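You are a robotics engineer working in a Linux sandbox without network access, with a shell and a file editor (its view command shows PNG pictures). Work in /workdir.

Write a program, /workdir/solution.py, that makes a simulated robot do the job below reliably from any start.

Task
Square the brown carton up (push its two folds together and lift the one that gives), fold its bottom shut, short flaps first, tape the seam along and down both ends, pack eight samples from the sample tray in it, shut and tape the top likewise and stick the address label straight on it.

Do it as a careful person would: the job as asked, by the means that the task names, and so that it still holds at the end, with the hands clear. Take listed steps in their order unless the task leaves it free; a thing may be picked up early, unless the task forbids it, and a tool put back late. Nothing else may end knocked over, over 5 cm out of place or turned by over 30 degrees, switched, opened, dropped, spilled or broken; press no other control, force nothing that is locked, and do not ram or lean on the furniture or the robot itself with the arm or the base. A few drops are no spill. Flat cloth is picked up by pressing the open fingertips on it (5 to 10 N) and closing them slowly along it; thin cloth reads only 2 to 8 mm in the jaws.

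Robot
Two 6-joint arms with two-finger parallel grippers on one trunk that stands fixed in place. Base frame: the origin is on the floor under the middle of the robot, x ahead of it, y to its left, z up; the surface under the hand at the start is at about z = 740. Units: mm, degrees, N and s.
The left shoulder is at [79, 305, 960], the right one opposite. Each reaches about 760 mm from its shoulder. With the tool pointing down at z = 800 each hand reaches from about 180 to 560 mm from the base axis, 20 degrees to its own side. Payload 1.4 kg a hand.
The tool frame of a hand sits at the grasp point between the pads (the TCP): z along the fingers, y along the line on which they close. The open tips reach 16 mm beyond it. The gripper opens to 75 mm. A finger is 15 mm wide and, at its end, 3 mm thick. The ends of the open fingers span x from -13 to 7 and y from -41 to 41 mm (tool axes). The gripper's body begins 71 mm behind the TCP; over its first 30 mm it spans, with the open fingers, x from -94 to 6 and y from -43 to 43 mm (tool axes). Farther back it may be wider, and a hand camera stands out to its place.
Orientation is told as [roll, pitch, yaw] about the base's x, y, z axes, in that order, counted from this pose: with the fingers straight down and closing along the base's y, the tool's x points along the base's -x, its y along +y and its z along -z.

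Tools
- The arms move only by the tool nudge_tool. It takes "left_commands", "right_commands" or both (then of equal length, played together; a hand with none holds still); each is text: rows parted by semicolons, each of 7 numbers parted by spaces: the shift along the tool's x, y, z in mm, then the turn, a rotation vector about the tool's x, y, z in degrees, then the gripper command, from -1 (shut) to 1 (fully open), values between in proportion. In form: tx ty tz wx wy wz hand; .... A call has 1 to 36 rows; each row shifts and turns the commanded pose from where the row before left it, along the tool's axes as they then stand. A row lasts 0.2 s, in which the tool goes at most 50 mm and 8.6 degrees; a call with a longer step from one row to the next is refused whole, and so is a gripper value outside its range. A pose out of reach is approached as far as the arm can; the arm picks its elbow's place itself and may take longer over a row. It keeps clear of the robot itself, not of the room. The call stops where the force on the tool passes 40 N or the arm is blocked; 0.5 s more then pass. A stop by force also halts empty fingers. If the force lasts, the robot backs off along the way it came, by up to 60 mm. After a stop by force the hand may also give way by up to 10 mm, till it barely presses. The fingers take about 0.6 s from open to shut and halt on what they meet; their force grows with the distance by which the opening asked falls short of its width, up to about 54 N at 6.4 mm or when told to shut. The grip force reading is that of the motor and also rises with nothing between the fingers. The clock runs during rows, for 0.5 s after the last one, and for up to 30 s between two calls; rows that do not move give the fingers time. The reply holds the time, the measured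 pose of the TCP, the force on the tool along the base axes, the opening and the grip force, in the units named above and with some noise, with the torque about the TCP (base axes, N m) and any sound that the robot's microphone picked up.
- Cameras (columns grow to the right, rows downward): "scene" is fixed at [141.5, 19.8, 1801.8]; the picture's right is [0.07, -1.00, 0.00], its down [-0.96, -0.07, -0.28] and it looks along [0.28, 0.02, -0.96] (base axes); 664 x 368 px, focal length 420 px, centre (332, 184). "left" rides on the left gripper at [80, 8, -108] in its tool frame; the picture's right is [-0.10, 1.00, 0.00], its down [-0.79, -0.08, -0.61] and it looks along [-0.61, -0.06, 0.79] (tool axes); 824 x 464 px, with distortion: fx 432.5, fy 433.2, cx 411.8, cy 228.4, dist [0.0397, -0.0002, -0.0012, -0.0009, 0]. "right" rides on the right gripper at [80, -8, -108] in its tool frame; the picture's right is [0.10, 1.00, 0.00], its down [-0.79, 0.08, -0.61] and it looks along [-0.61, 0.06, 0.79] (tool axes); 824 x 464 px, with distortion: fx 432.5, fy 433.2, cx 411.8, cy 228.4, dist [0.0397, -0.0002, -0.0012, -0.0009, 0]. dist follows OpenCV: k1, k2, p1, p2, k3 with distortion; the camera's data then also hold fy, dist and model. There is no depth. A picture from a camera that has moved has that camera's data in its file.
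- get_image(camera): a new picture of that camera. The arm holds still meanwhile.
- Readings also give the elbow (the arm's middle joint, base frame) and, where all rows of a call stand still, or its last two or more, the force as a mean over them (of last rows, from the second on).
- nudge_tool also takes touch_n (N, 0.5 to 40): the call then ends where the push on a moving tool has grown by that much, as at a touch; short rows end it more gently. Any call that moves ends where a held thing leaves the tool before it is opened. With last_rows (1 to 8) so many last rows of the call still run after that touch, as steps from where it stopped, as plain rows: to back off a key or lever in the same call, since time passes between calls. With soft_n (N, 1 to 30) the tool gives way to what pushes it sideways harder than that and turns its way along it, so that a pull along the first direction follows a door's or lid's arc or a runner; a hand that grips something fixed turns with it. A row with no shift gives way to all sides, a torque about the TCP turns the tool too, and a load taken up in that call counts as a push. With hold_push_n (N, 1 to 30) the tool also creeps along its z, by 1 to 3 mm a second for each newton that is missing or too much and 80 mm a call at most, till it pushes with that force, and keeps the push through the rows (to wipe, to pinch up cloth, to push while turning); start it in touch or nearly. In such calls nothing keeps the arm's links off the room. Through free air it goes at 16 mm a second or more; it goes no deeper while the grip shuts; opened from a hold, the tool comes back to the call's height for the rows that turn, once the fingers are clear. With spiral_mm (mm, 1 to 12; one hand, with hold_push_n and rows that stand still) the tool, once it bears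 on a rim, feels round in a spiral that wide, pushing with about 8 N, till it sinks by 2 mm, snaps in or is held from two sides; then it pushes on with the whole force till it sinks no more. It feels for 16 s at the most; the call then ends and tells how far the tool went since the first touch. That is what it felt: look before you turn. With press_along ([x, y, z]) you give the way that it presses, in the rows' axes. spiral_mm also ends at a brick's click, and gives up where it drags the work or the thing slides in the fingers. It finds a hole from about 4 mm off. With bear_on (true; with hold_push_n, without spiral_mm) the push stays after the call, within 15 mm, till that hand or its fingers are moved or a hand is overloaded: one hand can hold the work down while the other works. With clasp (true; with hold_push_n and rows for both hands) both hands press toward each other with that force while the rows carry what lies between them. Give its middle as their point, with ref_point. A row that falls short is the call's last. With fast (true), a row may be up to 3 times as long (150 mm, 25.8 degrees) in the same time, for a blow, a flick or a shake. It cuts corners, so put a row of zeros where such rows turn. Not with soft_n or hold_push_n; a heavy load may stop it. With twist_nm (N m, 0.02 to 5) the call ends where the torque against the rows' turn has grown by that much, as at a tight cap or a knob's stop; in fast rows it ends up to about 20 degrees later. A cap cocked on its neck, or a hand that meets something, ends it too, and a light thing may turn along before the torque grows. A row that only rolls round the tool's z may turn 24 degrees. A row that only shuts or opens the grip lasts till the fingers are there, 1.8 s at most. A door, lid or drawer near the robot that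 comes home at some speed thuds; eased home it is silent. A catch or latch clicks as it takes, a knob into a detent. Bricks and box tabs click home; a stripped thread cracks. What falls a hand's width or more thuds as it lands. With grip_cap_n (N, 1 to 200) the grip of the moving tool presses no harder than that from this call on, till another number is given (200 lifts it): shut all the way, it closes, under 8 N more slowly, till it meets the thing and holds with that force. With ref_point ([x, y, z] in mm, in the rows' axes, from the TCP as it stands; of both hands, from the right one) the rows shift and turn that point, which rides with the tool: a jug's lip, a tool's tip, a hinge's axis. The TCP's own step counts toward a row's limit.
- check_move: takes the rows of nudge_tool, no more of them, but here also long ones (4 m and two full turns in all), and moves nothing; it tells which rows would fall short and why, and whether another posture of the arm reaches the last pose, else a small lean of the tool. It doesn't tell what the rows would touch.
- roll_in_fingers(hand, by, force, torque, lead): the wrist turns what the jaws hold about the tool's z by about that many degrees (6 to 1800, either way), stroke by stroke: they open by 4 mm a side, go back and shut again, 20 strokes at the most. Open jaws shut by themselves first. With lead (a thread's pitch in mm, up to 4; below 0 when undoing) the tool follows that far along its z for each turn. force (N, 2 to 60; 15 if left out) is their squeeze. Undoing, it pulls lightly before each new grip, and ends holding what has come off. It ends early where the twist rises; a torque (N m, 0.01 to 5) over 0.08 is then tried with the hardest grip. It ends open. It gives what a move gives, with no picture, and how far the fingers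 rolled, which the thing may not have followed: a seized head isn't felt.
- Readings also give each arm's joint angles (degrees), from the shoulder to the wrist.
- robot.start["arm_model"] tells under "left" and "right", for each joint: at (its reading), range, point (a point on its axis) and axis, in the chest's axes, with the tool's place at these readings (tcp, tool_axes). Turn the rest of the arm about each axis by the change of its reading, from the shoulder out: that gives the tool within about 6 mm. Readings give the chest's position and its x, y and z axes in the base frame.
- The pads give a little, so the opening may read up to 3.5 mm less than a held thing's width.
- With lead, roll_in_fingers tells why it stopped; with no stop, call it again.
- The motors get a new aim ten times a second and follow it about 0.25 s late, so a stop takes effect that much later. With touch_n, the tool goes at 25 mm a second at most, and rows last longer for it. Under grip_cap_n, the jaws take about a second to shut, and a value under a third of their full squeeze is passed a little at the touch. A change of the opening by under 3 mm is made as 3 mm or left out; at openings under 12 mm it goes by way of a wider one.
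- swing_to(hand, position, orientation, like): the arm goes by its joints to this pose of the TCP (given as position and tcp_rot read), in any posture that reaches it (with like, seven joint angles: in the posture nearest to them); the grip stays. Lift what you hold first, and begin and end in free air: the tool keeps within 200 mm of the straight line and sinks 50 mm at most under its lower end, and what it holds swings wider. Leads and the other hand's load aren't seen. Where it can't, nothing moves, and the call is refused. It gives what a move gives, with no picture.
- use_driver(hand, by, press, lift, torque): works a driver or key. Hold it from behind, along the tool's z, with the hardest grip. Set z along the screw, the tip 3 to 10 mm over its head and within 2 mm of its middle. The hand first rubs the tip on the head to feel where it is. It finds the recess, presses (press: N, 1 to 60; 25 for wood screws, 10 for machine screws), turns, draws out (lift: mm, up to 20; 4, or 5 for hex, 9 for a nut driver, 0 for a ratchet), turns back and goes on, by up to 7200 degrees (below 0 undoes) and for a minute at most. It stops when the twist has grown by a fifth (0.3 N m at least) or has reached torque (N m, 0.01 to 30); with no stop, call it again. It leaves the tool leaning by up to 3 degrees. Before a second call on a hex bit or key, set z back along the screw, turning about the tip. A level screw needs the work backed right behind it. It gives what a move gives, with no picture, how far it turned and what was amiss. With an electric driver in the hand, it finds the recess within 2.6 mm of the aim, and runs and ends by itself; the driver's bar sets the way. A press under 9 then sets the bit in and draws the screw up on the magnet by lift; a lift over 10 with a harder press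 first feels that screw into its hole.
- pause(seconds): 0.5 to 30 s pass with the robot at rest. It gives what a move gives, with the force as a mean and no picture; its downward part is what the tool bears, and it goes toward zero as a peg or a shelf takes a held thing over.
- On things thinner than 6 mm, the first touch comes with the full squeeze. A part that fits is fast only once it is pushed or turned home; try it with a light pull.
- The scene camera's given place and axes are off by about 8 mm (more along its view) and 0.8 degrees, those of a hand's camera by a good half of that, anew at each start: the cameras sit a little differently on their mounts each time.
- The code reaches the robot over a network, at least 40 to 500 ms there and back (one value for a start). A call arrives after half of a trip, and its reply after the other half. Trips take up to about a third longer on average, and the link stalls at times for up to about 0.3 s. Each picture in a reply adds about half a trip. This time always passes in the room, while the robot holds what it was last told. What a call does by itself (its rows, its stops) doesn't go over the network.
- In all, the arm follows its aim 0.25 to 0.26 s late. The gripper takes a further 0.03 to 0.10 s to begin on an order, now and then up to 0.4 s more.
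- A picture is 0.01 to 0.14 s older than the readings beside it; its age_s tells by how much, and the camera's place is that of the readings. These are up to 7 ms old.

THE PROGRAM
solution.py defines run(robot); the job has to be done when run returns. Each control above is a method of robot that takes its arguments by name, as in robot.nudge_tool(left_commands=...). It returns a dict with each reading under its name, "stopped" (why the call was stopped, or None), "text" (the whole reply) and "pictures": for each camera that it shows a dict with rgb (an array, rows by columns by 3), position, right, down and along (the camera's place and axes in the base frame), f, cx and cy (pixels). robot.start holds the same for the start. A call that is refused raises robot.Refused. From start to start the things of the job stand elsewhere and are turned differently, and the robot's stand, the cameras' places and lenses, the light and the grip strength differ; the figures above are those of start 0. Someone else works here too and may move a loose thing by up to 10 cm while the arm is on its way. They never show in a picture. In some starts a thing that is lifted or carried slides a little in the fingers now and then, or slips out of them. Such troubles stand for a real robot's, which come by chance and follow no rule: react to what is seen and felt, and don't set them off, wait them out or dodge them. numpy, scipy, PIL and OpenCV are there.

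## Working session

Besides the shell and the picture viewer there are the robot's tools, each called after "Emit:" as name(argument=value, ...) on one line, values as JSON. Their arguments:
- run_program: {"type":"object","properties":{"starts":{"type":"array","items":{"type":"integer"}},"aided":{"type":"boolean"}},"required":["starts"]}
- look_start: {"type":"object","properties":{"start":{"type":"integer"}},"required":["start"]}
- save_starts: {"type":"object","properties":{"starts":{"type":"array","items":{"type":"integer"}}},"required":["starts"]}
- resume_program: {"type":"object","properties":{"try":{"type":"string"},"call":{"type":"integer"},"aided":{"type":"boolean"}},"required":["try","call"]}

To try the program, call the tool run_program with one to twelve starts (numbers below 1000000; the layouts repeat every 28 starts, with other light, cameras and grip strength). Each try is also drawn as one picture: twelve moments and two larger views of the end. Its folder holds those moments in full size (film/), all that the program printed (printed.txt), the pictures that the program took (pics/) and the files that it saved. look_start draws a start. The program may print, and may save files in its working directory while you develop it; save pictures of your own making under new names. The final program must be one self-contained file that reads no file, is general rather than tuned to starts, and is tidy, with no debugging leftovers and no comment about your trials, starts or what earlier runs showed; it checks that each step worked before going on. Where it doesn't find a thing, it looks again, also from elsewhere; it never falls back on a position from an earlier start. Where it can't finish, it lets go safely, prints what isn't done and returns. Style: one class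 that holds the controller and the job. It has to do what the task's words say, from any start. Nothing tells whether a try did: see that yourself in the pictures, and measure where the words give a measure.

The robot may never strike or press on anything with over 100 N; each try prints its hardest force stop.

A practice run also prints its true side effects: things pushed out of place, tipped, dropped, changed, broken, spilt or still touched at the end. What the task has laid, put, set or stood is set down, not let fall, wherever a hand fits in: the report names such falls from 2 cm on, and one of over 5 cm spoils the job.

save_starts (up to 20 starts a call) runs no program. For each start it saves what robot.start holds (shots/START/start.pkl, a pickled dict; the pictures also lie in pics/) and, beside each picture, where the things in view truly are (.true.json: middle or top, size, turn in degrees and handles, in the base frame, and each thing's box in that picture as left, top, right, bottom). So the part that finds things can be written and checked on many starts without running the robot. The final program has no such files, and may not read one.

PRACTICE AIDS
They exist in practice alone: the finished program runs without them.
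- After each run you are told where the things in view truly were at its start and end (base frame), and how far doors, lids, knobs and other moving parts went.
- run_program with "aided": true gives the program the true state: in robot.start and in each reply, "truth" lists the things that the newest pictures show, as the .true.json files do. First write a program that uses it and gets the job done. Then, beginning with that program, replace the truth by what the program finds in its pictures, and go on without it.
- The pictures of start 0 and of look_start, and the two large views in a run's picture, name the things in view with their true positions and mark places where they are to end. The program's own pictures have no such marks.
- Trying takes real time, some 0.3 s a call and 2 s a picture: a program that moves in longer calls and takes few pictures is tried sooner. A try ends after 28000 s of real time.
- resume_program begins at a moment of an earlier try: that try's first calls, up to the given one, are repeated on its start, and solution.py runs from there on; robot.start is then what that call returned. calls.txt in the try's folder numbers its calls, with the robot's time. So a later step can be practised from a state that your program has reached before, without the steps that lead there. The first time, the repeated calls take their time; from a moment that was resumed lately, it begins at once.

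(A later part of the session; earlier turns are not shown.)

```bash
cd /workdir; wc -l src/*; cat src/a_math.py src/b_shapes.py
```

```text
  164 src/a_math.py
   83 src/b_shapes.py
  194 src/c_vision.py
  165 src/d_ctl.py
  129 src/e_see.py
  114 src/f_square.py
   92 src/g_shut.py
   75 src/h_tape.py
   83 src/i_pack.py
   10 src/y_run.py
 1109 total
"""Squares, tapes, packs and labels a carton with two arms. Units: mm, degrees, N and s."""
from itertools import combinations, product
from types import SimpleNamespace as Record

import cv2
import numpy as np
from scipy.optimize import least_squares

HANDS = ('left', 'right')
CAMERAS = (*HANDS, 'scene')
SIDE = {'left': 1, 'right': -1}
X, Y, Z = np.eye(3)
NONE = np.zeros(3)

# The arms: joint ranges, link lengths and weights (N), stiffness of the motors (N m/rad),
# and the give (degrees per N m) and play (degrees) of the gears, which the readings leave out.
LOW = np.array([-148, -88, 42, -87, 3, -117.0])
HIGH = np.array([173, 118, 162, 87, 177, 117.0])
UPPER, FORE, CRANK = 264.0, np.hypot(245, 60), np.degrees(np.arctan2(60, 245))
WEIGHTS = np.array([0, 11.8, 8.8, 4.4, 3.4, 6.9])
STIFFNESS = np.array([300, 300, 300, 14, 12.5, 12])
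GIVE = np.array([0, 0.045, 0.045, 0.42, 0.5, 0])
PLAY = np.array([0, 0, 0, 0.15, 0.16, 0])
DOWN = np.diag([-1.0, 1.0, -1.0])
WRIST = np.array([-44, 0, -166.3])
TIP = np.array([0, 0, 16.0])


def vec(*parts):
    return np.array(parts, float)


def norm(v):
    return np.linalg.norm(v, axis=-1)


def unit(v):
    return v / (norm(v)[..., None] + 1e-12)


def sin(a):
    return np.sin(np.radians(a))


def cos(a):
    return np.cos(np.radians(a))


def bearing(v):
    return np.degrees(np.arctan2(v[1], v[0]))


def wrap(a, period=360):
    return (a + period / 2) % period - period / 2


def rx(a):
    return np.array([[1, 0, 0], [0, cos(a), -sin(a)], [0, sin(a), cos(a)]])


def ry(a):
    return np.array([[cos(a), 0, sin(a)], [0, 1, 0], [-sin(a), 0, cos(a)]])


def rz(a):
    return np.array([[cos(a), -sin(a), 0], [sin(a), cos(a), 0], [0, 0, 1]])


def rotation(turn):
    return cv2.Rodrigues(np.radians(np.asarray(turn, float)))[0]


def turn_of(R):
    return np.degrees(cv2.Rodrigues(R)[0].ravel())


def chain(hand, q):
    """The TCP, the tool's axes, and a point on and the direction of each joint's axis."""
    side = SIDE[hand]
    swing = rz(-side * q[0])
    shoulder = vec(60, 300 * side, 960) + 20 * swing[:, 0]
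    elbow = shoulder + swing @ ry(q[1]) @ vec(0, 0, UPPER)
    cuff = elbow + swing @ ry(q[1] + q[2] - 90) @ vec(245, 0, 60)
    bent = swing @ ry(q[1] + q[2] + q[3] - 180)
    wrist = cuff - 74 * bent[:, 2]
    R = bent @ rx(side * (q[4] - 90)) @ rz(side * q[5]) @ DOWN
    points = np.array([vec(60, 300 * side, 960), shoulder, elbow, cuff, wrist, wrist])
    axes = np.array([-side * Z, *[swing[:, 1]] * 3, side * bent[:, 0], -side * R[:, 2]])
    return wrist - R @ WRIST, R, points, axes


def solve(hand, p, R):
    """The joint angles for a pose of the TCP, whatever their ranges."""
    side = SIDE[hand]
    wrist = p + R @ WRIST - vec(60, 300 * side, 960)
    M = rz(-bearing(wrist)) @ R @ DOWN
    pitch = bearing((M[2, 2], M[0, 2]))
    out, up = norm(wrist[:2]) - 20 + 74 * sin(pitch), wrist[2] + 74 * cos(pitch)
    bend = np.degrees(np.arccos(np.clip((out ** 2 + up ** 2 - UPPER ** 2 - FORE ** 2) / (2 * UPPER * FORE), -1, 1)))
    lean = bearing((up, out)) - bearing((UPPER + FORE * cos(bend), FORE * sin(bend)))
    return vec(-side * bearing(wrist), lean, bend + CRANK, pitch + 180 - lean - bend - CRANK,
               90 - side * np.degrees(np.arcsin(np.clip(M[1, 2], -1, 1))), side * bearing((M[1, 1], M[1, 0])))


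def sag(hand, q):
    """How far the arm's weight turns each joint beyond its reading."""
    _, R, points, axes = chain(hand, q)
    middles = np.vstack([(points[:3] + points[1:4]) / 2, points[4] + 40 * SIDE[hand] * axes[4], points[4],
                         points[4] + 70 * R[:, 2]])
    torque = np.array([axes[j] @ np.cross(WEIGHTS[j:] @ (middles[j:] - points[j]), -Z) for j in range(6)]) / 1000
    return GIVE * torque + PLAY * np.tanh(torque / 0.05)


def place(hand, q, errors):
    """Where the tool truly is at the readings q, for an arm with these errors (see ERROR_SIZES)."""
    p, R, points, _ = chain(hand, q + sag(hand, q) + errors[:6])
    tilt = rotation([*errors[9:11], 0])
    return points[0] + errors[6:9] + tilt @ (p - points[0]), tilt @ R


def pose(point, R, grip=None, at=TIP, force=NONE):
    """A goal: the tool's point `at` lies at `point` and pushes there with `force`; `grip` is the opening."""
    return Record(p=point - R @ at, R=R, grip=grip, at=at, force=force)


def shifted(goal, shift=NONE, back=0, grip=None):
    """The same goal without its force, moved by `shift` and drawn back along the fingers."""
    return pose(goal.p + shift + goal.R @ (goal.at - back * Z), goal.R, goal.grip if grip is None else grip, goal.at)


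def between(a, b, t):
    start, end = a.p + a.R @ b.at, b.p + b.R @ b.at
    return pose(start + t * (end - start), a.R @ rotation(t * turn_of(a.R.T @ b.R)), b.grip, b.at,
                a.force + t * (b.force - a.force))


def shares(count):
    """Even steps up to 1, at least `count` of them."""
    return np.linspace(0, 1, int(count) + 2)[1:]


def row(hand, a, b):
    """The shift and turn along the tool's axes from one set of joint angles to another."""
    (p, R, _, _), (next_p, next_R, _, _) = chain(hand, a), chain(hand, b)
    return np.r_[R.T @ (next_p - p), turn_of(R.T @ next_R)]


def inward(hand, lean):
    """A hand that points down and toward the other one, with its camera on the outside."""
    return rx(-SIDE[hand] * lean) @ rz(-90 * SIDE[hand]) @ DOWN


def outward(hand, point):
    """The heading of a point as seen from an arm's base."""
    return bearing(point - vec(60, 300 * SIDE[hand], 0))


def expect(fine, trouble):
    if not fine:
        raise RuntimeError(trouble)


def altered(record, **changes):
    return Record(**{**vars(record), **changes})


def block(*spans):
    return np.array(list(product(*spans)), float)


def drum(x, y, radius, heights):
    return np.array([[x + radius * cos(a), y + radius * sin(a), z] for a in range(0, 360, 15) for z in heights])


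def hand_bodies(opening):
    """Two fingers, the gripper's body, its motor and the camera, as convex bodies in the tool's frame."""
    finger = np.vstack([block((-6, 6), (0, 3), (16,)), block((-44, 7), (0, 16), (-42,)),
                        block((-92, 7), (0, 21), (-58, -71))]) + opening / 2 * Y
    return [finger, finger * vec(1, -1, 1), block((-94, 6), (-43, 43), (-71, -101)),
            block((-73, -15), (-29, 29), (-101, -195)), block((72, 104), (-24, 24), (-103, -135))]


TABLE, SAMPLE_TOP, LABEL_HEIGHT, GUN_HEIGHT = 740.0, 791.0, 820.0, 774.0
# The carton: half its inner length and width, half its height between the long flaps' creases, a flap, the board.
LONG, WIDE, TALL, FLAP, BOARD = 110.0, 75.0, 56.5, 75.0, 3.5
# The tape gun as it lies, from its middle, with x toward its roller.
HANDLE, ROLLER, GUN_GRIP = vec(-55, -17, 0), vec(140, -50, 0), ry(-15) @ DOWN
# Where the fingers pinch a long flap: its side, the place along it and above its crease, and their slope.
RIGHT_FLAP, LEFT_FLAP = Record(side=-1, along=-82, up=36, slope=60), Record(side=1, along=-87, up=40, slope=72)
MID_FLAP, BENT_FLAP = Record(side=-1, along=0, up=42, slope=15), Record(side=-1, along=-84, up=40, slope=55)
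# Where samples go: the place along the carton, the fingers' tilt, a last slide, and which sample suits that tilt.
SLOTS = Record(along=74, tilt=39, slide=8, choice=max), Record(along=28, tilt=12, slide=0, choice=min)


def laid(bodies, x, y, z, heading):
    return [vec(x, y, z) + body @ rz(heading).T for body in bodies]


def cap_shape(x, y, heading=0):
    return laid([drum(0, 0, 22.6, (-9.5, 0))], x, y, SAMPLE_TOP, heading)


def label_shape(x, y, heading, z=LABEL_HEIGHT):
    return laid([block((-57, 57), (-38, 38), (0,))], x, y, z, heading)


def gun_shape(x, y, heading):
    """The gun's red parts: its handle and the hub of its roll."""
    return laid([block((-151, -26), (-27.5, -6.5), (-15, 15)), drum(36, 9, 37.3, (25,))], x, y, GUN_HEIGHT, heading)


def boards(corner, upper, lower):
    """The carton about its middle, x along its length. Its flaps' angles go: right, far end, left, near end."""
    corners = block((-1, 1), (-1, 1))[[0, 2, 3, 1]] @ [LONG * X, WIDE * rz(corner) @ X]
    parts = []
    for k, ends in enumerate(np.stack([corners, np.roll(corners, -1, 0)], 1)):
        along = unit(ends[1] - ends[0])
        out = np.cross(along, Z)
        middle, half = ends.mean(0) + BOARD / 2 * out, norm(ends[1] - ends[0]) / 2
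        parts.append(middle + block((-half, half), (-BOARD / 2, BOARD / 2), (-TALL, TALL)) @ [along, out, Z])
        for up, angle in ((Z, upper[k]), (-Z, lower[k])):
            axes = [along, cos(angle) * out + sin(angle) * up, cos(angle) * up - sin(angle) * out]
            parts.append(middle + (TALL - k % 2 * BOARD) * up
                         + block((2 - half, half - 2), (-BOARD / 2, BOARD / 2), (0, FLAP)) @ axes)
    return parts


def carton_shape(carton):
    """The carton as it rests on the table: on its lower 'flaps', on a long 'side' or on an 'end'."""
    attitude = {'flaps': np.eye(3), 'side': rx(90), 'end': ry(90) @ rz(90 - carton.corner)}[carton.on]
    parts = np.array(boards(carton.corner, carton.upper, carton.lower)) @ attitude.T
    return laid(parts, *carton.middle[:2], TABLE - parts[..., 2].min(), carton.heading)


def on_flap(carton, hold, grip, down=0):
    M = rz(carton.heading)
    flap = M @ rx(hold.side * carton.upper[1 + hold.side])
    crease = carton.middle + M @ (vec(hold.along, 0, TALL - down) + hold.side * WIDE * rz(carton.corner) @ X)
    return pose(crease + flap @ vec(0, hold.side * BOARD / 2, hold.up), flap @ ry(-hold.slope) @ DOWN, grip)


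def flat_carton(x, y, heading):
    return Record(middle=vec(x, y, TABLE), heading=heading, corner=2, on='side', upper=np.zeros(4), lower=np.zeros(4))


def flat_shape(x, y, heading):
    return carton_shape(flat_carton(x, y, heading))
```

```bash
cd /workdir; cat src/c_vision.py src/d_ctl.py
```

```text
# Usual size of an arm's errors: joint zeros, shift and tilt of its base, shift and turn of its camera, zoom (%).
ERROR_SIZES = vec(1.2, 0.8, 0.8, 2.5, 2.5, 2.5, 10, 10, 5, 0.6, 0.6, 4, 4, 10, 0.4, 0.4, 0.4, 0.3)


def project(view, points):
    seen = (points - view.centre) @ view.axes @ view.lens.T
    return seen[..., :2] / np.maximum(seen[..., 2:], 5)


def sight(view, pixels):
    return unit(np.insert(np.asarray(pixels, float), 2, 1, axis=-1) @ np.linalg.inv(view.lens).T @ view.axes.T)


def matches(views):
    """Spots that two views share, as rows of: the two views' numbers, the pixel in one, the pixel in the other."""
    sift, found, rows = cv2.SIFT_create(600, contrastThreshold=0.015), {}, []
    for number, view in enumerate(views):
        spots, looks = sift.detectAndCompute(cv2.cvtColor(view.rgb, cv2.COLOR_RGB2GRAY), np.uint8(view.free))
        if len(spots) > 1:
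            found[number] = np.array([point.pt for point in spots]) - 0.25, np.sqrt(looks / looks.sum(1, keepdims=True))
    for a, b in combinations(found, 2):
        unlike = 1 - found[a][1] @ found[b][1].T
        best, two = unlike.argmin(1), np.partition(unlike, 1, axis=1)
        sure = (unlike.argmin(0)[best] == np.arange(len(best))) & (two[:, 0] < 0.6 * two[:, 1])
        rows += [(a, b, *found[a][0][i], *found[b][0][best[i]]) for i in np.flatnonzero(sure)]
    return np.array(rows)


def misses(views, rows):
    """By how many pixels the two lines of sight of each match pass each other."""
    a, b = rows[:, :2].T.astype(int)
    centres = np.array([view.centre for view in views])
    casts = np.array([view.axes @ np.linalg.inv(view.lens) for view in views])
    one, other = (unit(np.einsum('nij,nj->ni', casts[k], np.insert(pixels, 2, 1, axis=1)))
                  for k, pixels in ((a, rows[:, 2:4]), (b, rows[:, 4:])))
    first, second = np.cross(centres[a] - centres[b], one), np.cross(centres[a] - centres[b], other)
    return views[0].lens[0, 0] * (first * other).sum(1) / np.hypot(norm(first), norm(second))


def camera_axes(shot):
    return np.column_stack([shot['right'], shot['down'], shot['along']])


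def cover(view, bodies, shrink=1):
    """The pixels that convex bodies cover, in a picture `shrink` times smaller."""
    mask = np.zeros(view.rgb[::shrink, ::shrink].shape[:2], np.uint8)
    for body in bodies:
        corners = np.clip(project(view, body), -5000, 5000) * 8 / shrink
        cv2.fillConvexPoly(mask, cv2.convexHull(np.int32(corners.round())), 1, shift=3)
    return mask


def shade(view, colour):
    """A picture that is above zero where the view has this colour."""
    if colour not in view.shades:
        r, g, b = cv2.split(cv2.GaussianBlur(np.float32(view.rgb * view.balance), (0, 0), 0.8))
        red = np.minimum(0.75 * r - 2 * g + b, r - 1.3 * b) - 3
        view.shades[colour] = {'red': red, 'card': np.minimum(r - 1.55 * b - 3, -red), 'white': g - 150,
                               'tape': np.minimum(r - 2.5 * b - 3, -red), 'tray': np.minimum(1.1 * b - r, 140 - g)}[colour]
    return view.shades[colour]


def pick(picture, pixels):
    """A picture's values at an array of pixels, zero outside it."""
    pixels = np.float32(pixels)
    return cv2.remap(np.float32(picture), pixels.reshape(len(pixels), -1, 2), None,
                     cv2.INTER_LINEAR).reshape(pixels.shape[:-1])


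def share(views, colour, points):
    """For each point, the share of the views of it that show this colour there."""
    seen, hits = 1e-6, 0
    for view in views:
        pixels = project(view, points)
        weight = pick(view.free, pixels) * unit(points - view.centre)[..., 2] ** 2
        seen, hits = seen + weight, hits + weight * (pick(shade(view, colour), pixels) > 0)
    return hits / seen


CELL = 4
PLAN = np.stack(np.meshgrid(np.arange(100, 780, CELL), np.arange(-720, 720, CELL), 0.0, indexing='ij'), -1)[:, :, 0]


def search(views, colour, shape, headings, count):
    """The places and headings at which a shape best matches a plan of its colour."""
    plan = np.float32(share(views, colour, PLAN + Z * np.mean([body[:, 2].max() for body in shape(0, 0, 0)])))
    scores = []
    for heading in headings:
        inside = np.zeros((131, 131), np.uint8)
        for body in shape(0, 0, heading):
            cv2.fillConvexPoly(inside, cv2.convexHull(np.int32(np.round(body[:, 1::-1] / CELL + 65))), 1)
        around = cv2.dilate(inside, np.ones((9, 9), np.uint8)) - inside
        scores.append(cv2.filter2D(plan, -1, inside / inside.sum() - around / around.sum(),
                                   borderType=cv2.BORDER_CONSTANT))
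    scores = np.array(scores)
    for _ in range(count):
        k, i, j = np.unravel_index(scores.argmax(), scores.shape)
        if scores[k, i, j] > 0.2:
            yield np.r_[PLAN[i, j, :2], headings[k]]
        scores[:, norm(PLAN - PLAN[i, j]) < 40] = -1


def outline(view, bodies, colour, reach):
    """Points along the outline of some bodies, each with the nearest end of their colour across it."""
    corners = np.vstack(bodies)
    pixels, edges, first = project(view, corners), [], 0
    if np.min((corners - view.centre) @ view.axes[:, 2]) < 20:
        return None
    for body in bodies:
        hull = first + cv2.convexHull(np.float32(pixels[first:first + len(body)]), returnPoints=False)[:, 0]
        for a, b in zip(hull, np.roll(hull, 1)):
            count = min(int(norm(pixels[a] - pixels[b]) / 10) + 1, 30)
            edges += [(a, b, (k + 0.5) / count) for k in range(count)]
        first += len(body)
    a, b, t = map(np.array, zip(*edges))
    spots = project(view, corners[a] + t[:, None] * (corners[b] - corners[a]))
    out = unit(pixels[b] - pixels[a]) @ [[0, 1], [-1, 0]]
    shown = (pick(view.free, spots) == 1) & (pick(cover(view, bodies), spots + 3 * out) == 0)
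    steps = np.arange(-reach, reach + 1)
    lines = spots[:, None] + steps[:, None] * out[:, None]
    values = pick(shade(view, colour), lines)
    ends = (values[:, :-1] > 0) & (values[:, 1:] <= 0) & (pick(view.free, lines)[:, 1:] == 1)
    kept = np.flatnonzero(shown & ends.any(1))
    k = np.where(ends, abs(steps[:-1] + 0.5), np.inf).argmin(1)[kept]
    found = lines[kept, k] + (values[kept, k] / (values[kept, k] - values[kept, k + 1]))[:, None] * out[kept]
    return Record(view=view, a=a[kept], b=b[kept], t=t[kept, None], out=out[kept], found=found, shown=shown.sum())


def outlines(views, bodies, colour, reach):
    return [rim for rim in (outline(view, bodies, colour, reach) for view in views) if rim and rim.shown]


def gaps(rims, bodies):
    """By how many pixels the bodies' outlines lie beyond the ones found."""
    corners = np.vstack(bodies)
    return np.concatenate([[]] + [
        ((project(rim.view, corners[rim.a] + rim.t * (corners[rim.b] - corners[rim.a])) - rim.found) * rim.out).sum(1)
        for rim in rims])


def improve(fault, x, scale):
    """One step of a robust fit; x counts in usual sizes from a first guess."""
    miss = fault(x)
    slopes = np.array([fault(x + 0.01 * change) - miss for change in np.eye(len(x))]) / 0.01
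    weighted = slopes * 0.2 / (scale + miss ** 2 / scale) ** 2
    return x - np.linalg.solve(weighted @ slopes.T + np.eye(len(x)), weighted @ miss + x)


def fit(views, colour, shape, guess, spread, reach=30):
    """The numbers at which a shape best fits its colour's outline, and the share of the outline that agrees."""
    x = np.zeros(len(guess))
    for width in np.geomspace(reach, 4, 7).astype(int):
        rims = outlines(views, shape(*guess + x * spread), colour, width)
        x = improve(lambda y: gaps(rims, shape(*guess + y * spread)), x, width / 2)
    agreed = np.sum(abs(gaps(rims, shape(*guess + x * spread))) < 3)
    return guess + x * spread, agreed / max(sum(rim.shown for rim in rims), 15)


def fit_carton(views, carton, offset):
    def posed(x, y, heading, corner, *upper):
        return altered(carton, middle=vec(x, y, 0), heading=heading, corner=corner, upper=vec(*upper))
    guess = np.r_[(carton.middle + offset)[:2], carton.heading, carton.corner, carton.upper]
    spread = vec(40, 40, 15, 10 * (carton.corner > 2 and carton.lower[0] == 0), *[12 * (carton.on == 'flaps')] * 4)
    numbers, agreed = fit(views, 'card', lambda *numbers: carton_shape(posed(*numbers)), guess, spread, 40)
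    return altered(posed(*numbers), middle=np.mean(carton_shape(posed(*numbers))[::3], axis=(0, 1))), agreed


THINGS = {'carton': ('card', flat_shape, range(-150, -29, 5)), 'gun': ('red', gun_shape, range(-60, 61, 6)),
          'label': ('white', label_shape, range(-30, 31, 10)), 'sample': ('red', cap_shape, [0])}


def spot(views, name, tries=4):
    """Where things of one kind lie, as x, y and heading, the best fit first."""
    colour, shape, headings = THINGS[name]
    fits = [fit(views, colour, shape, guess, vec(10, 10, 5), 16)
            for guess in search(views, colour, shape, headings, tries)]
    found = []
    for numbers, agreed in sorted(fits, key=lambda result: -result[1]):
        if agreed > 0.4 and all(norm(numbers[:2] - other[:2]) > 35 for other in found):
            found.append(numbers)
    return found


def tray_under(views, point):
    """Points along the rim of the tray that lies under a point."""
    plan = share(views, 'tray', PLAN + (TABLE + 8) * Z) + share(views, 'red', PLAN + SAMPLE_TOP * Z)
    patches = cv2.findContours(cv2.morphologyEx(np.uint8(plan > 0.5), cv2.MORPH_OPEN, np.ones((3, 3))),
                               cv2.RETR_EXTERNAL, cv2.CHAIN_APPROX_SIMPLE)[0]
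    patch = max(map(cv2.convexHull, patches),
                key=lambda hull: cv2.pointPolygonTest(hull, (point[1::-1] - PLAN[0, 0, 1::-1]) / CELL, True))
    corners = cv2.boxPoints(cv2.minAreaRect(patch))[:, ::-1] * CELL + PLAN[0, 0, :2]
    return np.linspace(corners, np.roll(corners, 1, 0), 40).reshape(-1, 2)


HOME = vec(0, 5, 95, 70, 90, 0)
SURVEY = np.array([
    (5, 25, 60, 70, 120, -100), (25, 40, 70, 65, 95, -95), (30, -5, 145, 40, 145, -90), (45, 0, 140, -5, 130, -95),
    (15, 0, 135, -55, 30, -85), (15, 25, 130, -45, 140, 85), (-25, 10, 105, 10, 35, -35), (10, 30, 85, 30, 35, -65),
    (30, 0, 120, 50, 40, -5), (-25, 0, 140, 10, 35, 45), (10, 35, 100, 10, 25, 105), (10, 45, 80, 55, 20, 95),
    (-25, 0, 110, 80, 40, 110), (40, 5, 105, 75, 95, 70), (25, 30, 80, 65, 125, 75), (25, 30, 70, 40, 105, 40)], float)


class Packer:
    """The controller and the job. A step that cannot be done raises RuntimeError."""

    def __init__(self, robot):
        self.robot = robot
        self.reply = robot.start
        self.heard = ''
        self.errors = {camera: np.zeros(len(ERROR_SIZES)) for camera in CAMERAS}
        self.sent = {hand: solve(hand, *self.reading(hand)) for hand in HANDS}
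        self.goal = {hand: self.posture(hand, self.sent[hand], 75) for hand in HANDS}
        self.grip = dict.fromkeys(HANDS, 75)
        self.load = dict.fromkeys(HANDS)
        self.balance = {camera: np.ones(3) for camera in CAMERAS}
        self.carton = self.gun = self.label = self.samples = self.trays = None
        self.mounts = {'scene': (robot.start['pictures']['scene']['position'],
                                 camera_axes(robot.start['pictures']['scene']))}
        for hand in HANDS:
            (p, R), shot = self.reading(hand), robot.start['pictures'][hand]
            self.mounts[hand] = R.T @ (shot['position'] - p), R.T @ camera_axes(shot)

    # Moving the arms

    def reading(self, hand):
        roll, pitch, yaw = self.reply[hand + '_tcp_rot']
        return vec(*self.reply[hand + '_position']), rz(yaw) @ ry(pitch) @ rx(roll) @ DOWN

    def where(self, hand, at=TIP):
        """The true place of a point of the tool, and the tool's axes."""
        q = solve(hand, *self.reading(hand))
        p, R = place(hand, q + GIVE * STIFFNESS * np.radians(q - self.sent[hand]), self.errors[hand])
        return p + R @ at, R

    def lag(self, hand):
        """How far the tool is from its goal. A goal with a force is met only where something bears that force."""
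        goal = self.goal[hand]
        return self.where(hand, goal.at)[0] - goal.p - goal.R @ goal.at

    def opening(self, hand):
        return self.reply[hand + '_grip_width']

    def posture(self, hand, q, grip=None):
        p, R = place(hand, q, self.errors[hand])
        return pose(p + R @ TIP, R, grip)

    def joints(self, hand, goal):
        """The readings that put the tool at a goal. Beyond a joint's range, its place counts for more than its turn."""
        errors, base = self.errors[hand], vec(60, 300 * SIDE[hand], 960)
        tilt = rotation([*errors[9:11], 0])
        q = solve(hand, base + tilt.T @ (goal.p - base - errors[6:9]), tilt.T @ goal.R) - errors[:6]
        q -= sag(hand, q)
        if np.all((LOW < q) & (q < HIGH)):
            return q

        def fault(angles):
            p, R = place(hand, angles, errors)
            return np.r_[3 * (p - goal.p + (R - goal.R) @ goal.at), turn_of(R @ goal.R.T)]
        return least_squares(fault, np.clip(q, LOW + 1, HIGH - 1), bounds=(LOW, HIGH), ftol=1e-3, max_nfev=15).x

    def command(self, hand, goal):
        """The angles to ask of the soft joints, so that they reach a goal under its force and the hand's load."""
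        q = self.joints(hand, goal)
        p, R, points, axes = chain(hand, q)
        moments = np.cross(p + R @ goal.at - points, goal.force)
        if self.load[hand]:
            moments += np.cross(p + R @ self.load[hand].middle - points, self.load[hand].weight * Z)
        return np.clip(q + (axes * moments).sum(1) / 1000 * (np.degrees(1 / STIFFNESS) + GIVE), LOW - 1, HIGH + 1)

    def note(self, reply):
        self.reply = reply
        self.heard += ' '.join(line for line in reply['text'].splitlines() if line.startswith('heard'))

    def wait(self, seconds):
        self.note(self.robot.pause(seconds=seconds))

    def anchor(self, hand, q):
        """Go to a posture by an absolute move, so that the pose from which the rows count is known."""
        p, R, _, _ = chain(hand, q)
        M = R @ DOWN
        angles = [bearing((M[2, 2], M[2, 1])), -np.degrees(np.arcsin(M[2, 0])), bearing(M[:, 0])]
        self.note(self.robot.swing_to(hand=hand, position=p.tolist(), orientation=vec(*angles).tolist(),
                                      like=np.insert(q, 2, 0).tolist()))
        self.sent[hand], self.goal[hand] = q, self.posture(hand, q)

    def play(self, paths, **options):
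        """Play a list of goals for each hand, a row or more for each goal."""
        rows = {hand: [] for hand in paths}
        for k in range(max(map(len, paths.values()))):
            ends, count = {}, 0
            for hand, path in paths.items():
                goal = self.goal[hand] = path[min(k, len(path) - 1)]
                self.grip[hand] = self.grip[hand] if goal.grip is None else goal.grip
                ends[hand] = self.command(hand, goal)
                step = row(hand, self.sent[hand], ends[hand])
                count = max(count, norm(step[:3]) / 42, norm(step[3:]) / 7.5)
            for hand, end in ends.items():
                angles = np.linspace(self.sent[hand], end, int(count) + 2)
                rows[hand] += [' '.join(f'{v:.4f}' for v in (*row(hand, a, b), self.grip[hand] / 37.5 - 1))
                               for a, b in zip(angles, angles[1:])]
                self.sent[hand] = end
        for k in range(0, max(map(len, rows.values())), 36):
            self.note(self.robot.nudge_tool(**{hand + '_commands': ';'.join(rows[hand][k:k + 36]) for hand in rows},
                                            **options))
            trouble = self.reply['stopped'] or ' '.join(key for key in self.reply if 'out of reach' in key)
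            if trouble:
                for hand in paths:
                    self.sent[hand] = solve(hand, *self.reading(hand))
                    self.goal[hand] = self.posture(hand, self.sent[hand])
                raise RuntimeError(trouble)

    def move(self, step=20, turn=6, cap=None, **goals):
        """Go straight through each hand's goal or list of goals, by at most `step` mm and `turn` degrees a row."""
        lists = {hand: [self.goal[hand]] + (way if isinstance(way, list) else [way]) for hand, way in goals.items()}
        paths = {hand: [] for hand in goals}
        for k in range(1, min(map(len, lists.values()))):
            legs = {hand: way[k - 1:k + 1] for hand, way in lists.items()}
            count = max(max(norm(b.p - a.p + (b.R - a.R) @ b.at) / step, norm(turn_of(a.R.T @ b.R)) / turn,
                            norm(b.force - a.force) / 3) for a, b in legs.values())
            for hand, (a, b) in legs.items():
                paths[hand] += [between(a, b, t) for t in shares(count)]
        self.play(paths, **({'grip_cap_n': cap} if cap else {}))

    def jaws(self, hand, opening, cap=None):
        """Set the jaws where the hand stands; tells how far open they stay."""
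        self.move(cap=cap, **{hand: [altered(self.goal[hand], grip=opening)] * 4})
        return self.opening(hand)

    def both(self, goal, stations, **options):
        """Move both hands through goal(hand, *station) for each station."""
        self.move(**{hand: [goal(hand, *station) for station in stations] for hand in HANDS}, **options)

    def lack(self, hand, goal):
        """How far the hand and its load would have to rise to be clear of all that is on the table."""
        points = np.vstack(hand_bodies(self.grip[hand]) + ([self.load[hand].points] if self.load[hand] else []))
        points = goal.p + points @ goal.R.T
        heights = LABEL_HEIGHT + 15
        if self.carton:
            axes = rz(self.carton.heading)
            corners, local = np.vstack(carton_shape(self.carton)) @ axes, points @ axes
            away = norm((local - np.clip(local, corners.min(0), corners.max(0)))[:, :2])
            heights = np.maximum(heights, corners[:, 2].max() + 18 - 8 * np.maximum(away - 22, 0))
        return max(0, np.max(heights - points[:, 2]))

    def travel(self, **goals):
        """Swing the hands to goals in free air, over whatever is in the way."""
        ends = {hand: (self.joints(hand, self.goal[hand]), self.joints(hand, goal)) for hand, goal in goals.items()}
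        count = int(max(abs(b - a).max() for a, b in ends.values()) / 5) + 3
        paths = {}
        for hand, goal in goals.items():
            way = [self.posture(hand, q) for q in np.linspace(*ends[hand], count)]
            lack = np.array([self.lack(hand, station) for station in way])
            lack = np.max([lack, np.r_[lack[1:], 0], np.r_[0, lack[:-1]]], axis=0)
            lift = np.minimum(np.maximum.accumulate(lack), np.maximum.accumulate(lack[::-1])[::-1])
            paths[hand] = [shifted(station, rise * Z, grip=goal.grip if k else None)
                           for k, (station, rise) in enumerate(zip(way, lift))] + [way[-1]]
        self.move(step=40, turn=7, **paths)
```

```bash
cd /workdir; cat src/e_see.py src/f_square.py
```

```text
    # Seeing

    def look(self, camera):
        shot = self.robot.get_image(camera=camera)['pictures'][camera]
        lens = np.array([[shot['f'], 0, shot['cx'] - 0.5], [0, shot.get('fy', shot['f']), shot['cy'] - 0.5], [0, 0, 1]])
        rgb = np.ascontiguousarray(shot['rgb'], np.uint8)
        rgb, inside = (cv2.undistort(picture, lens, vec(*shot.get('dist', [0] * 5)))
                       for picture in (rgb, np.full(rgb.shape[:2], 255, np.uint8)))
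        view = Record(camera=camera, rgb=rgb, given_lens=lens, balance=self.balance[camera], shades={})
        if camera in HANDS:
            shift, turn = self.mounts[camera]
            R = camera_axes(shot) @ turn.T
            view.q = solve(camera, shot['position'] - R @ shift, R)
        self.seat(view)
        parts = [part for hand in HANDS for part in self.arm_shape(hand)[:3 if hand == camera else None]]
        hidden = cover(view, [part for part in parts if np.mean((part - view.centre) @ view.axes[:, 2]) > 30])
        view.free = cv2.dilate(hidden | (inside < 255), np.ones((11, 11), np.uint8)) == 0
        return view

    def arm_shape(self, hand):
        p, R = self.where(hand, NONE)
        joints = chain(hand, solve(hand, p, R))[2]
        return ([p + body @ R.T for body in hand_bodies(self.opening(hand))]
                + [np.vstack([end + block(*[(-30, 30)] * 3) for end in joints[k:k + 2]]) for k in (1, 2, 3)])

    def seat(self, view):
        """Set the true place of a view's camera from the errors found."""
        errors, (shift, turn) = self.errors[view.camera], self.mounts[view.camera]
        p, R = place(view.camera, view.q, errors) if view.camera in HANDS else (errors[6:9], rotation(errors[:3]))
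        view.centre = p + (R if view.camera in HANDS else np.eye(3)) @ (shift + turn @ errors[11:14])
        view.axes = R @ turn @ rotation(errors[14:17])
        view.lens = view.given_lens * vec(1 + errors[17] / 100, 1 + errors[17] / 100, 1)

    def vantage(self, hand, target, distance, slope, around=0):
        """A goal from which the hand's camera looks down at a target, which shows above the open fingers."""
        R = rz(outward(hand, target) - SIDE[hand] * around) @ ry(slope - 66) @ DOWN
        return pose(target, R, 75, self.mounts[hand][0] + distance * ry(-24) @ Z)

    def survey(self):
        """Look over the table from many postures, to find the robot's own errors and the things of the job."""
        views = []
        for hand in HANDS:
            self.anchor(hand, HOME)
        for last, q in zip([HOME, *SURVEY], [*SURVEY, HOME]):
            self.play({hand: [self.posture(hand, last + t * (q - last)) for t in shares(abs(q - last).max() / 6)]
                       for hand in HANDS})
            views += [self.look(hand) for hand in HANDS]
        views.append(self.look('scene'))
        self.calibrate(views, [], (30, 15, 8, 4, 2, 1, 0.6, 0.6))
        self.balance_colours(views)
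        for looks in (((75, -25), (70, 30)), ((60, 0), (80, 50)), ((55, -40), (65, 15))):
            found = self.find_things(views)
            targets = {'left': np.mean(found['sample'] or [vec(450, 350, 0)], axis=0),
                       'right': np.mean(found['label'] + found['gun'] or [vec(450, -350, 0)], axis=0)}
            for slope, around in looks:
                self.travel(**{hand: self.vantage(hand, vec(*targets[hand][:2], SAMPLE_TOP), 300, slope, around)
                               for hand in HANDS})
                views += [self.look(hand) for hand in HANDS]
            for scales in ((4, 2, 1), (2, 1, 0.6)):
                found = self.find_things(views)
                self.calibrate(views, [(name, numbers) for name in found for numbers in found[name]], scales)
            found = self.find_things(views)
            if all(found.values()) and len(found['sample']) >= 8:
                break
        else:
            raise RuntimeError('I do not find the carton, the tape gun, the label and eight samples')
        self.carton, self.gun, self.label = flat_carton(*found['carton'][0]), found['gun'][0], found['label'][0]
        self.samples = [numbers[:2] for numbers in found['sample']]
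        around_gun = self.gun[:2] + block(range(-150, 151, 10), (-72, 72))
        self.trays = {'left': tray_under(views, np.mean(self.samples, axis=0)),
                      'right': np.vstack([tray_under(views, self.gun), around_gun])}

    def find_things(self, views):
        found = {name: spot(views, name)[:1] for name in ('carton', 'gun', 'label')}
        found['sample'] = [cap for cap in spot(views, 'sample', 14)
                           if all(norm(cap[:2] - gun[:2]) > 170 for gun in found['gun'])][:8]
        return found

    def calibrate(self, views, things, scales):
        """Find the errors of the arms and cameras at which the views agree with each other and with known shapes."""
        rows, count = matches(views), len(CAMERAS) * len(ERROR_SIZES)

        def shapes(x):
            return [THINGS[name][1](*numbers + 10 * change)
                    for (name, numbers), change in zip(things, x[count:].reshape(-1, 3))]

        def fault(x):
            self.errors = dict(zip(CAMERAS, x[:count].reshape(len(CAMERAS), -1) * ERROR_SIZES))
            for view in views:
                self.seat(view)
            return np.concatenate([misses(views, near)] + [gaps(*pair) / 2 for pair in zip(rims, shapes(x))])
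        x = np.r_[np.ravel([self.errors[camera] / ERROR_SIZES for camera in CAMERAS]), np.zeros(3 * len(things))]
        for scale in scales:
            near = rows[abs(misses(views, rows)) < 4 * scale]
            rims = [outlines(views, bodies, THINGS[name][0], int(2 + 4 * scale))
                    for (name, _), bodies in zip(things, shapes(x))]
            x = improve(fault, x, scale)
            fault(x)
        self.goal = {hand: self.posture(hand, self.sent[hand]) for hand in HANDS}

    def balance_colours(self, views):
        """Scale each camera's colours so that the carton, the brownest wide thing before the robot, looks alike."""
        points = block(range(260, 580, 10), range(-200, 200, 10), (TABLE,))
        for camera, balance in self.balance.items():
            colours = np.vstack([
                np.column_stack([pick(plane, project(view, points)) for plane in cv2.split(view.rgb)])
                [pick(view.free, project(view, points)) == 1] for view in views if view.camera == camera])
            colours = colours[(colours[:, 0] > 90) & (colours[:, 0] < 1.55 * colours[:, 1])]
            colours /= colours[:, :1]
            brown = np.median(colours[colours[:, 2] < np.percentile(colours[:, 2], 30)], axis=0)
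            balance[:] = vec(1, 0.78, 0.51) / brown

    def find_carton(self, *others, **changes):
        """Look at the carton from both sides, and from elsewhere if it shows neither as expected nor like the others."""
        self.carton = altered(self.carton, **changes)
        middle = np.vstack(carton_shape(self.carton)).mean(0)
        for slope, around in ((42, 10), (48, 35), (36, -10)):
            self.travel(**{hand: self.vantage(hand, middle + 30 * SIDE[hand] * Y, 380, slope, around) for hand in HANDS})
            views, fits = [self.look(camera) for camera in CAMERAS], []
            for offset in [NONE] + [rz(a) @ X * far for far in (45, 95) for a in range(0, 360, 45)]:
                fits += [fit_carton(views, carton, offset) for carton in (self.carton, *others)]
                best, agreed = max(fits, key=lambda result: result[1])
                if agreed > 0.75:
                    break
            if agreed > 0.55:
                self.carton = best
                return views
        raise RuntimeError('the carton does not show as it should')

    # Squaring and turning the carton

    def corridor(self, x):
        """The right and left bounds of the free table between the trays, for a carton at this x."""
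        return [SIDE[hand] * np.min(SIDE[hand] * rim[:, 1] + 2 * np.maximum(abs(rim[:, 0] - x) - 135, 0))
                for hand, rim in sorted(self.trays.items(), reverse=True)]

    def spot_near(self, x, y, room=145):
        """A place for the carton's middle, with so much room to either tray."""
        right, left = self.corridor(x)
        return vec(x, np.clip(y, right + room, left - room), self.carton.middle[2])

    def line_up(self):
        """Slide the flat carton to where both hands have room at its folds."""
        x = max(range(420, 471, 10), key=lambda x: min(np.ptp(self.corridor(x)), 450) - abs(x - 450) / 9)
        right, left = self.corridor(x)
        spot = vec(x, min(left - 185 - min(0.4 * (left - right - 370), 28), max(right + 245, 0)), TABLE)
        for _ in range(4):
            self.find_carton()
            start, turn = self.carton.middle, self.carton.heading + 90
            if abs(turn) < 3 and norm((start - spot)[:2] * (0.5, 1)) < 9:
                return

            def under(hand, t):
                return (start + t * (spot - start) + 110 * SIDE[hand] * rz(turn * (1 - t)) @ Y) * (1, 1, 0)

            def drag(hand, t, height, force=0, pull=0):
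                way = under(hand, t + 0.1) - under(hand, t)
                return pose(under(hand, t) + (TABLE + height) * Z, rz(turn * (1 - t)) @ ry(-12) @ DOWN, 30,
                            vec(3, 0, 16), pull * way / max(norm(way), 0.5) - force * Z)
            self.travel(**{hand: drag(hand, 0, 40) for hand in HANDS})
            self.both(drag, [(0, 10), (0, 10, 7), *[(t, 10, 7, 3) for t in shares(5)], (1, 15), (1, 40)], step=8)
        raise RuntimeError('the flat carton does not slide into place')

    def squeeze(self, raised):
        """Push the folds together, lift the right one, and go on past square so that the carton stays open."""
        M, side = rz(self.carton.heading + 90), SIDE.get
        fold = self.carton.middle * vec(1, 1, 0) + M @ vec(-10, LONG + WIDE, TABLE)
        floor = dict.fromkeys(HANDS, 0)

        def tip(hand, y, z, lean=20, force=NONE):
            return pose(fold + M @ vec(0, y, z + floor[hand]), M @ rx(-side(hand) * lean) @ DOWN, 0,
                        vec(-2, -3 * side(hand), 16), M @ force)

        def beside(hand, z, force=0):
            return tip(hand, side(hand) * (LONG + WIDE + 9) - LONG - WIDE, z, 16 + 4 * side(hand), -force * Z)

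        def pushing(hand, corner, force, slide=0, gap=0):
            if hand == 'left':
                return tip(hand, -slide, 2, 20 + corner / 10, -force * Y)
            notch = vec(0, -2 * LONG - (2 * WIDE + gap) * cos(corner), (2 * WIDE + gap) * sin(corner))
            return tip(hand, notch[1] - slide, notch[2] + BOARD + raised, np.interp(corner, (70, 110), (20, 10)),
                       -force * unit(notch))
        self.travel(**{hand: beside(hand, 30) for hand in HANDS})
        self.both(beside, [(0,), (-1, 6)], step=6)
        floor = {hand: self.where(hand, self.goal[hand].at)[0][2] - TABLE for hand in HANDS}
        self.move(left=beside('left', 3), right=beside('right', 9))
        self.both(pushing, [(2, 2), (3.2, 10)], step=4)
        for station in ((5, 20), (10, 20), (20, 15)):
            self.both(pushing, [station], step=8)
        right, left = self.corridor(fold[0])
        slide = np.clip(fold[1] - LONG - (left + right) / 2, 20, 70)
        self.both(pushing, [(35, 12), (50, 10, slide / 3), (65, 8, slide * 2 / 3), (80, 7, slide), (90, 6, slide),
                            (100, 4, slide, -2)], step=8)
        self.move(left=[tip('left', 15 - slide, 20, 30), tip('left', 40 - slide, 190, 30), tip('left', 190, 190, 0)])
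        self.move(right=[pushing('right', corner, 0, slide, -2) for corner in (110, 120, 128, 134, 139)], step=8)
        self.wait(3)
        self.move(right=[pushing('right', corner, 0, slide, 4) for corner in range(130, 60, -10)], step=6)
        self.move(right=shifted(self.goal['right'], 40 * Z))
        self.carton = altered(self.carton, middle=fold + M @ vec(10, -LONG - slide - 5, 0), corner=86)

    def square_up(self):
        self.line_up()
        self.squeeze(0)
        self.find_carton()

    def tip_over(self, half, grip, x, **then):
        """Clasp the carton between both hands, `grip` off its middle, and tip it a quarter turn away from the robot."""
        before = self.carton
        start, turn = before.middle, wrap(before.heading, 90)
        corners = (np.vstack(carton_shape(before)) - start) @ rz(turn)
        spot = self.spot_near(x, 0)

        def middle(t, above=0):
            point = start + t * (spot - start) - (ry(90 * t) @ grip - grip)
            return vec(*point[:2], TABLE + above - np.min(corners @ ry(90 * t)[2]))

        def clasp(hand, t, above, gap=0, force=7.5):
            M = rz(turn * (1 - t)) @ ry(90 * t)
            return pose(middle(t, above) + M @ (grip + SIDE[hand] * (half + gap) * Y), M @ ry(-66) @ inward(hand, 47),
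                        50, vec(-5, 0, 16), -SIDE[hand] * force * M @ Y)
        self.travel(**{hand: clasp(hand, 0, 0, 45, 0) for hand in HANDS})
        self.both(clasp, [(0, 0, 0, 0), (0, 0)], step=10)
        t, above = 0, 0
        for leg in np.array_split(np.linspace(0, 1, 16), 5):
            if (self.lag('right') - self.lag('left'))[1] > 20:
                break
            t, above = leg[-1], 10
            self.both(clasp, [(share, above) for share in leg], step=15)
        else:
            above = -2
            self.both(clasp, [(t, above)], step=4)
        self.both(clasp, [(t, above, 0, 0), (t, above, 45, 0)], step=8)
        self.find_carton(altered(before, middle=middle(t)), middle=middle(1), **then)
        return self.carton.on == then['on']

    def stand_up(self):
        expect(any(self.tip_over(LONG + BOARD, 14 * Z, 410, on='flaps', heading=90) for _ in range(4)), 'x')

    def turn_over(self):
        expect(any(self.tip_over(WIDE + BOARD, 25 * X, 440, on='end', heading=0) for _ in range(4)), 'x')
        expect(any(self.tip_over(WIDE + BOARD, -36 * X, 455, on='flaps', heading=0, corner=90,
                      upper=np.zeros(4), lower=np.full(4, 90.0)) for _ in range(4)), 'x')
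```

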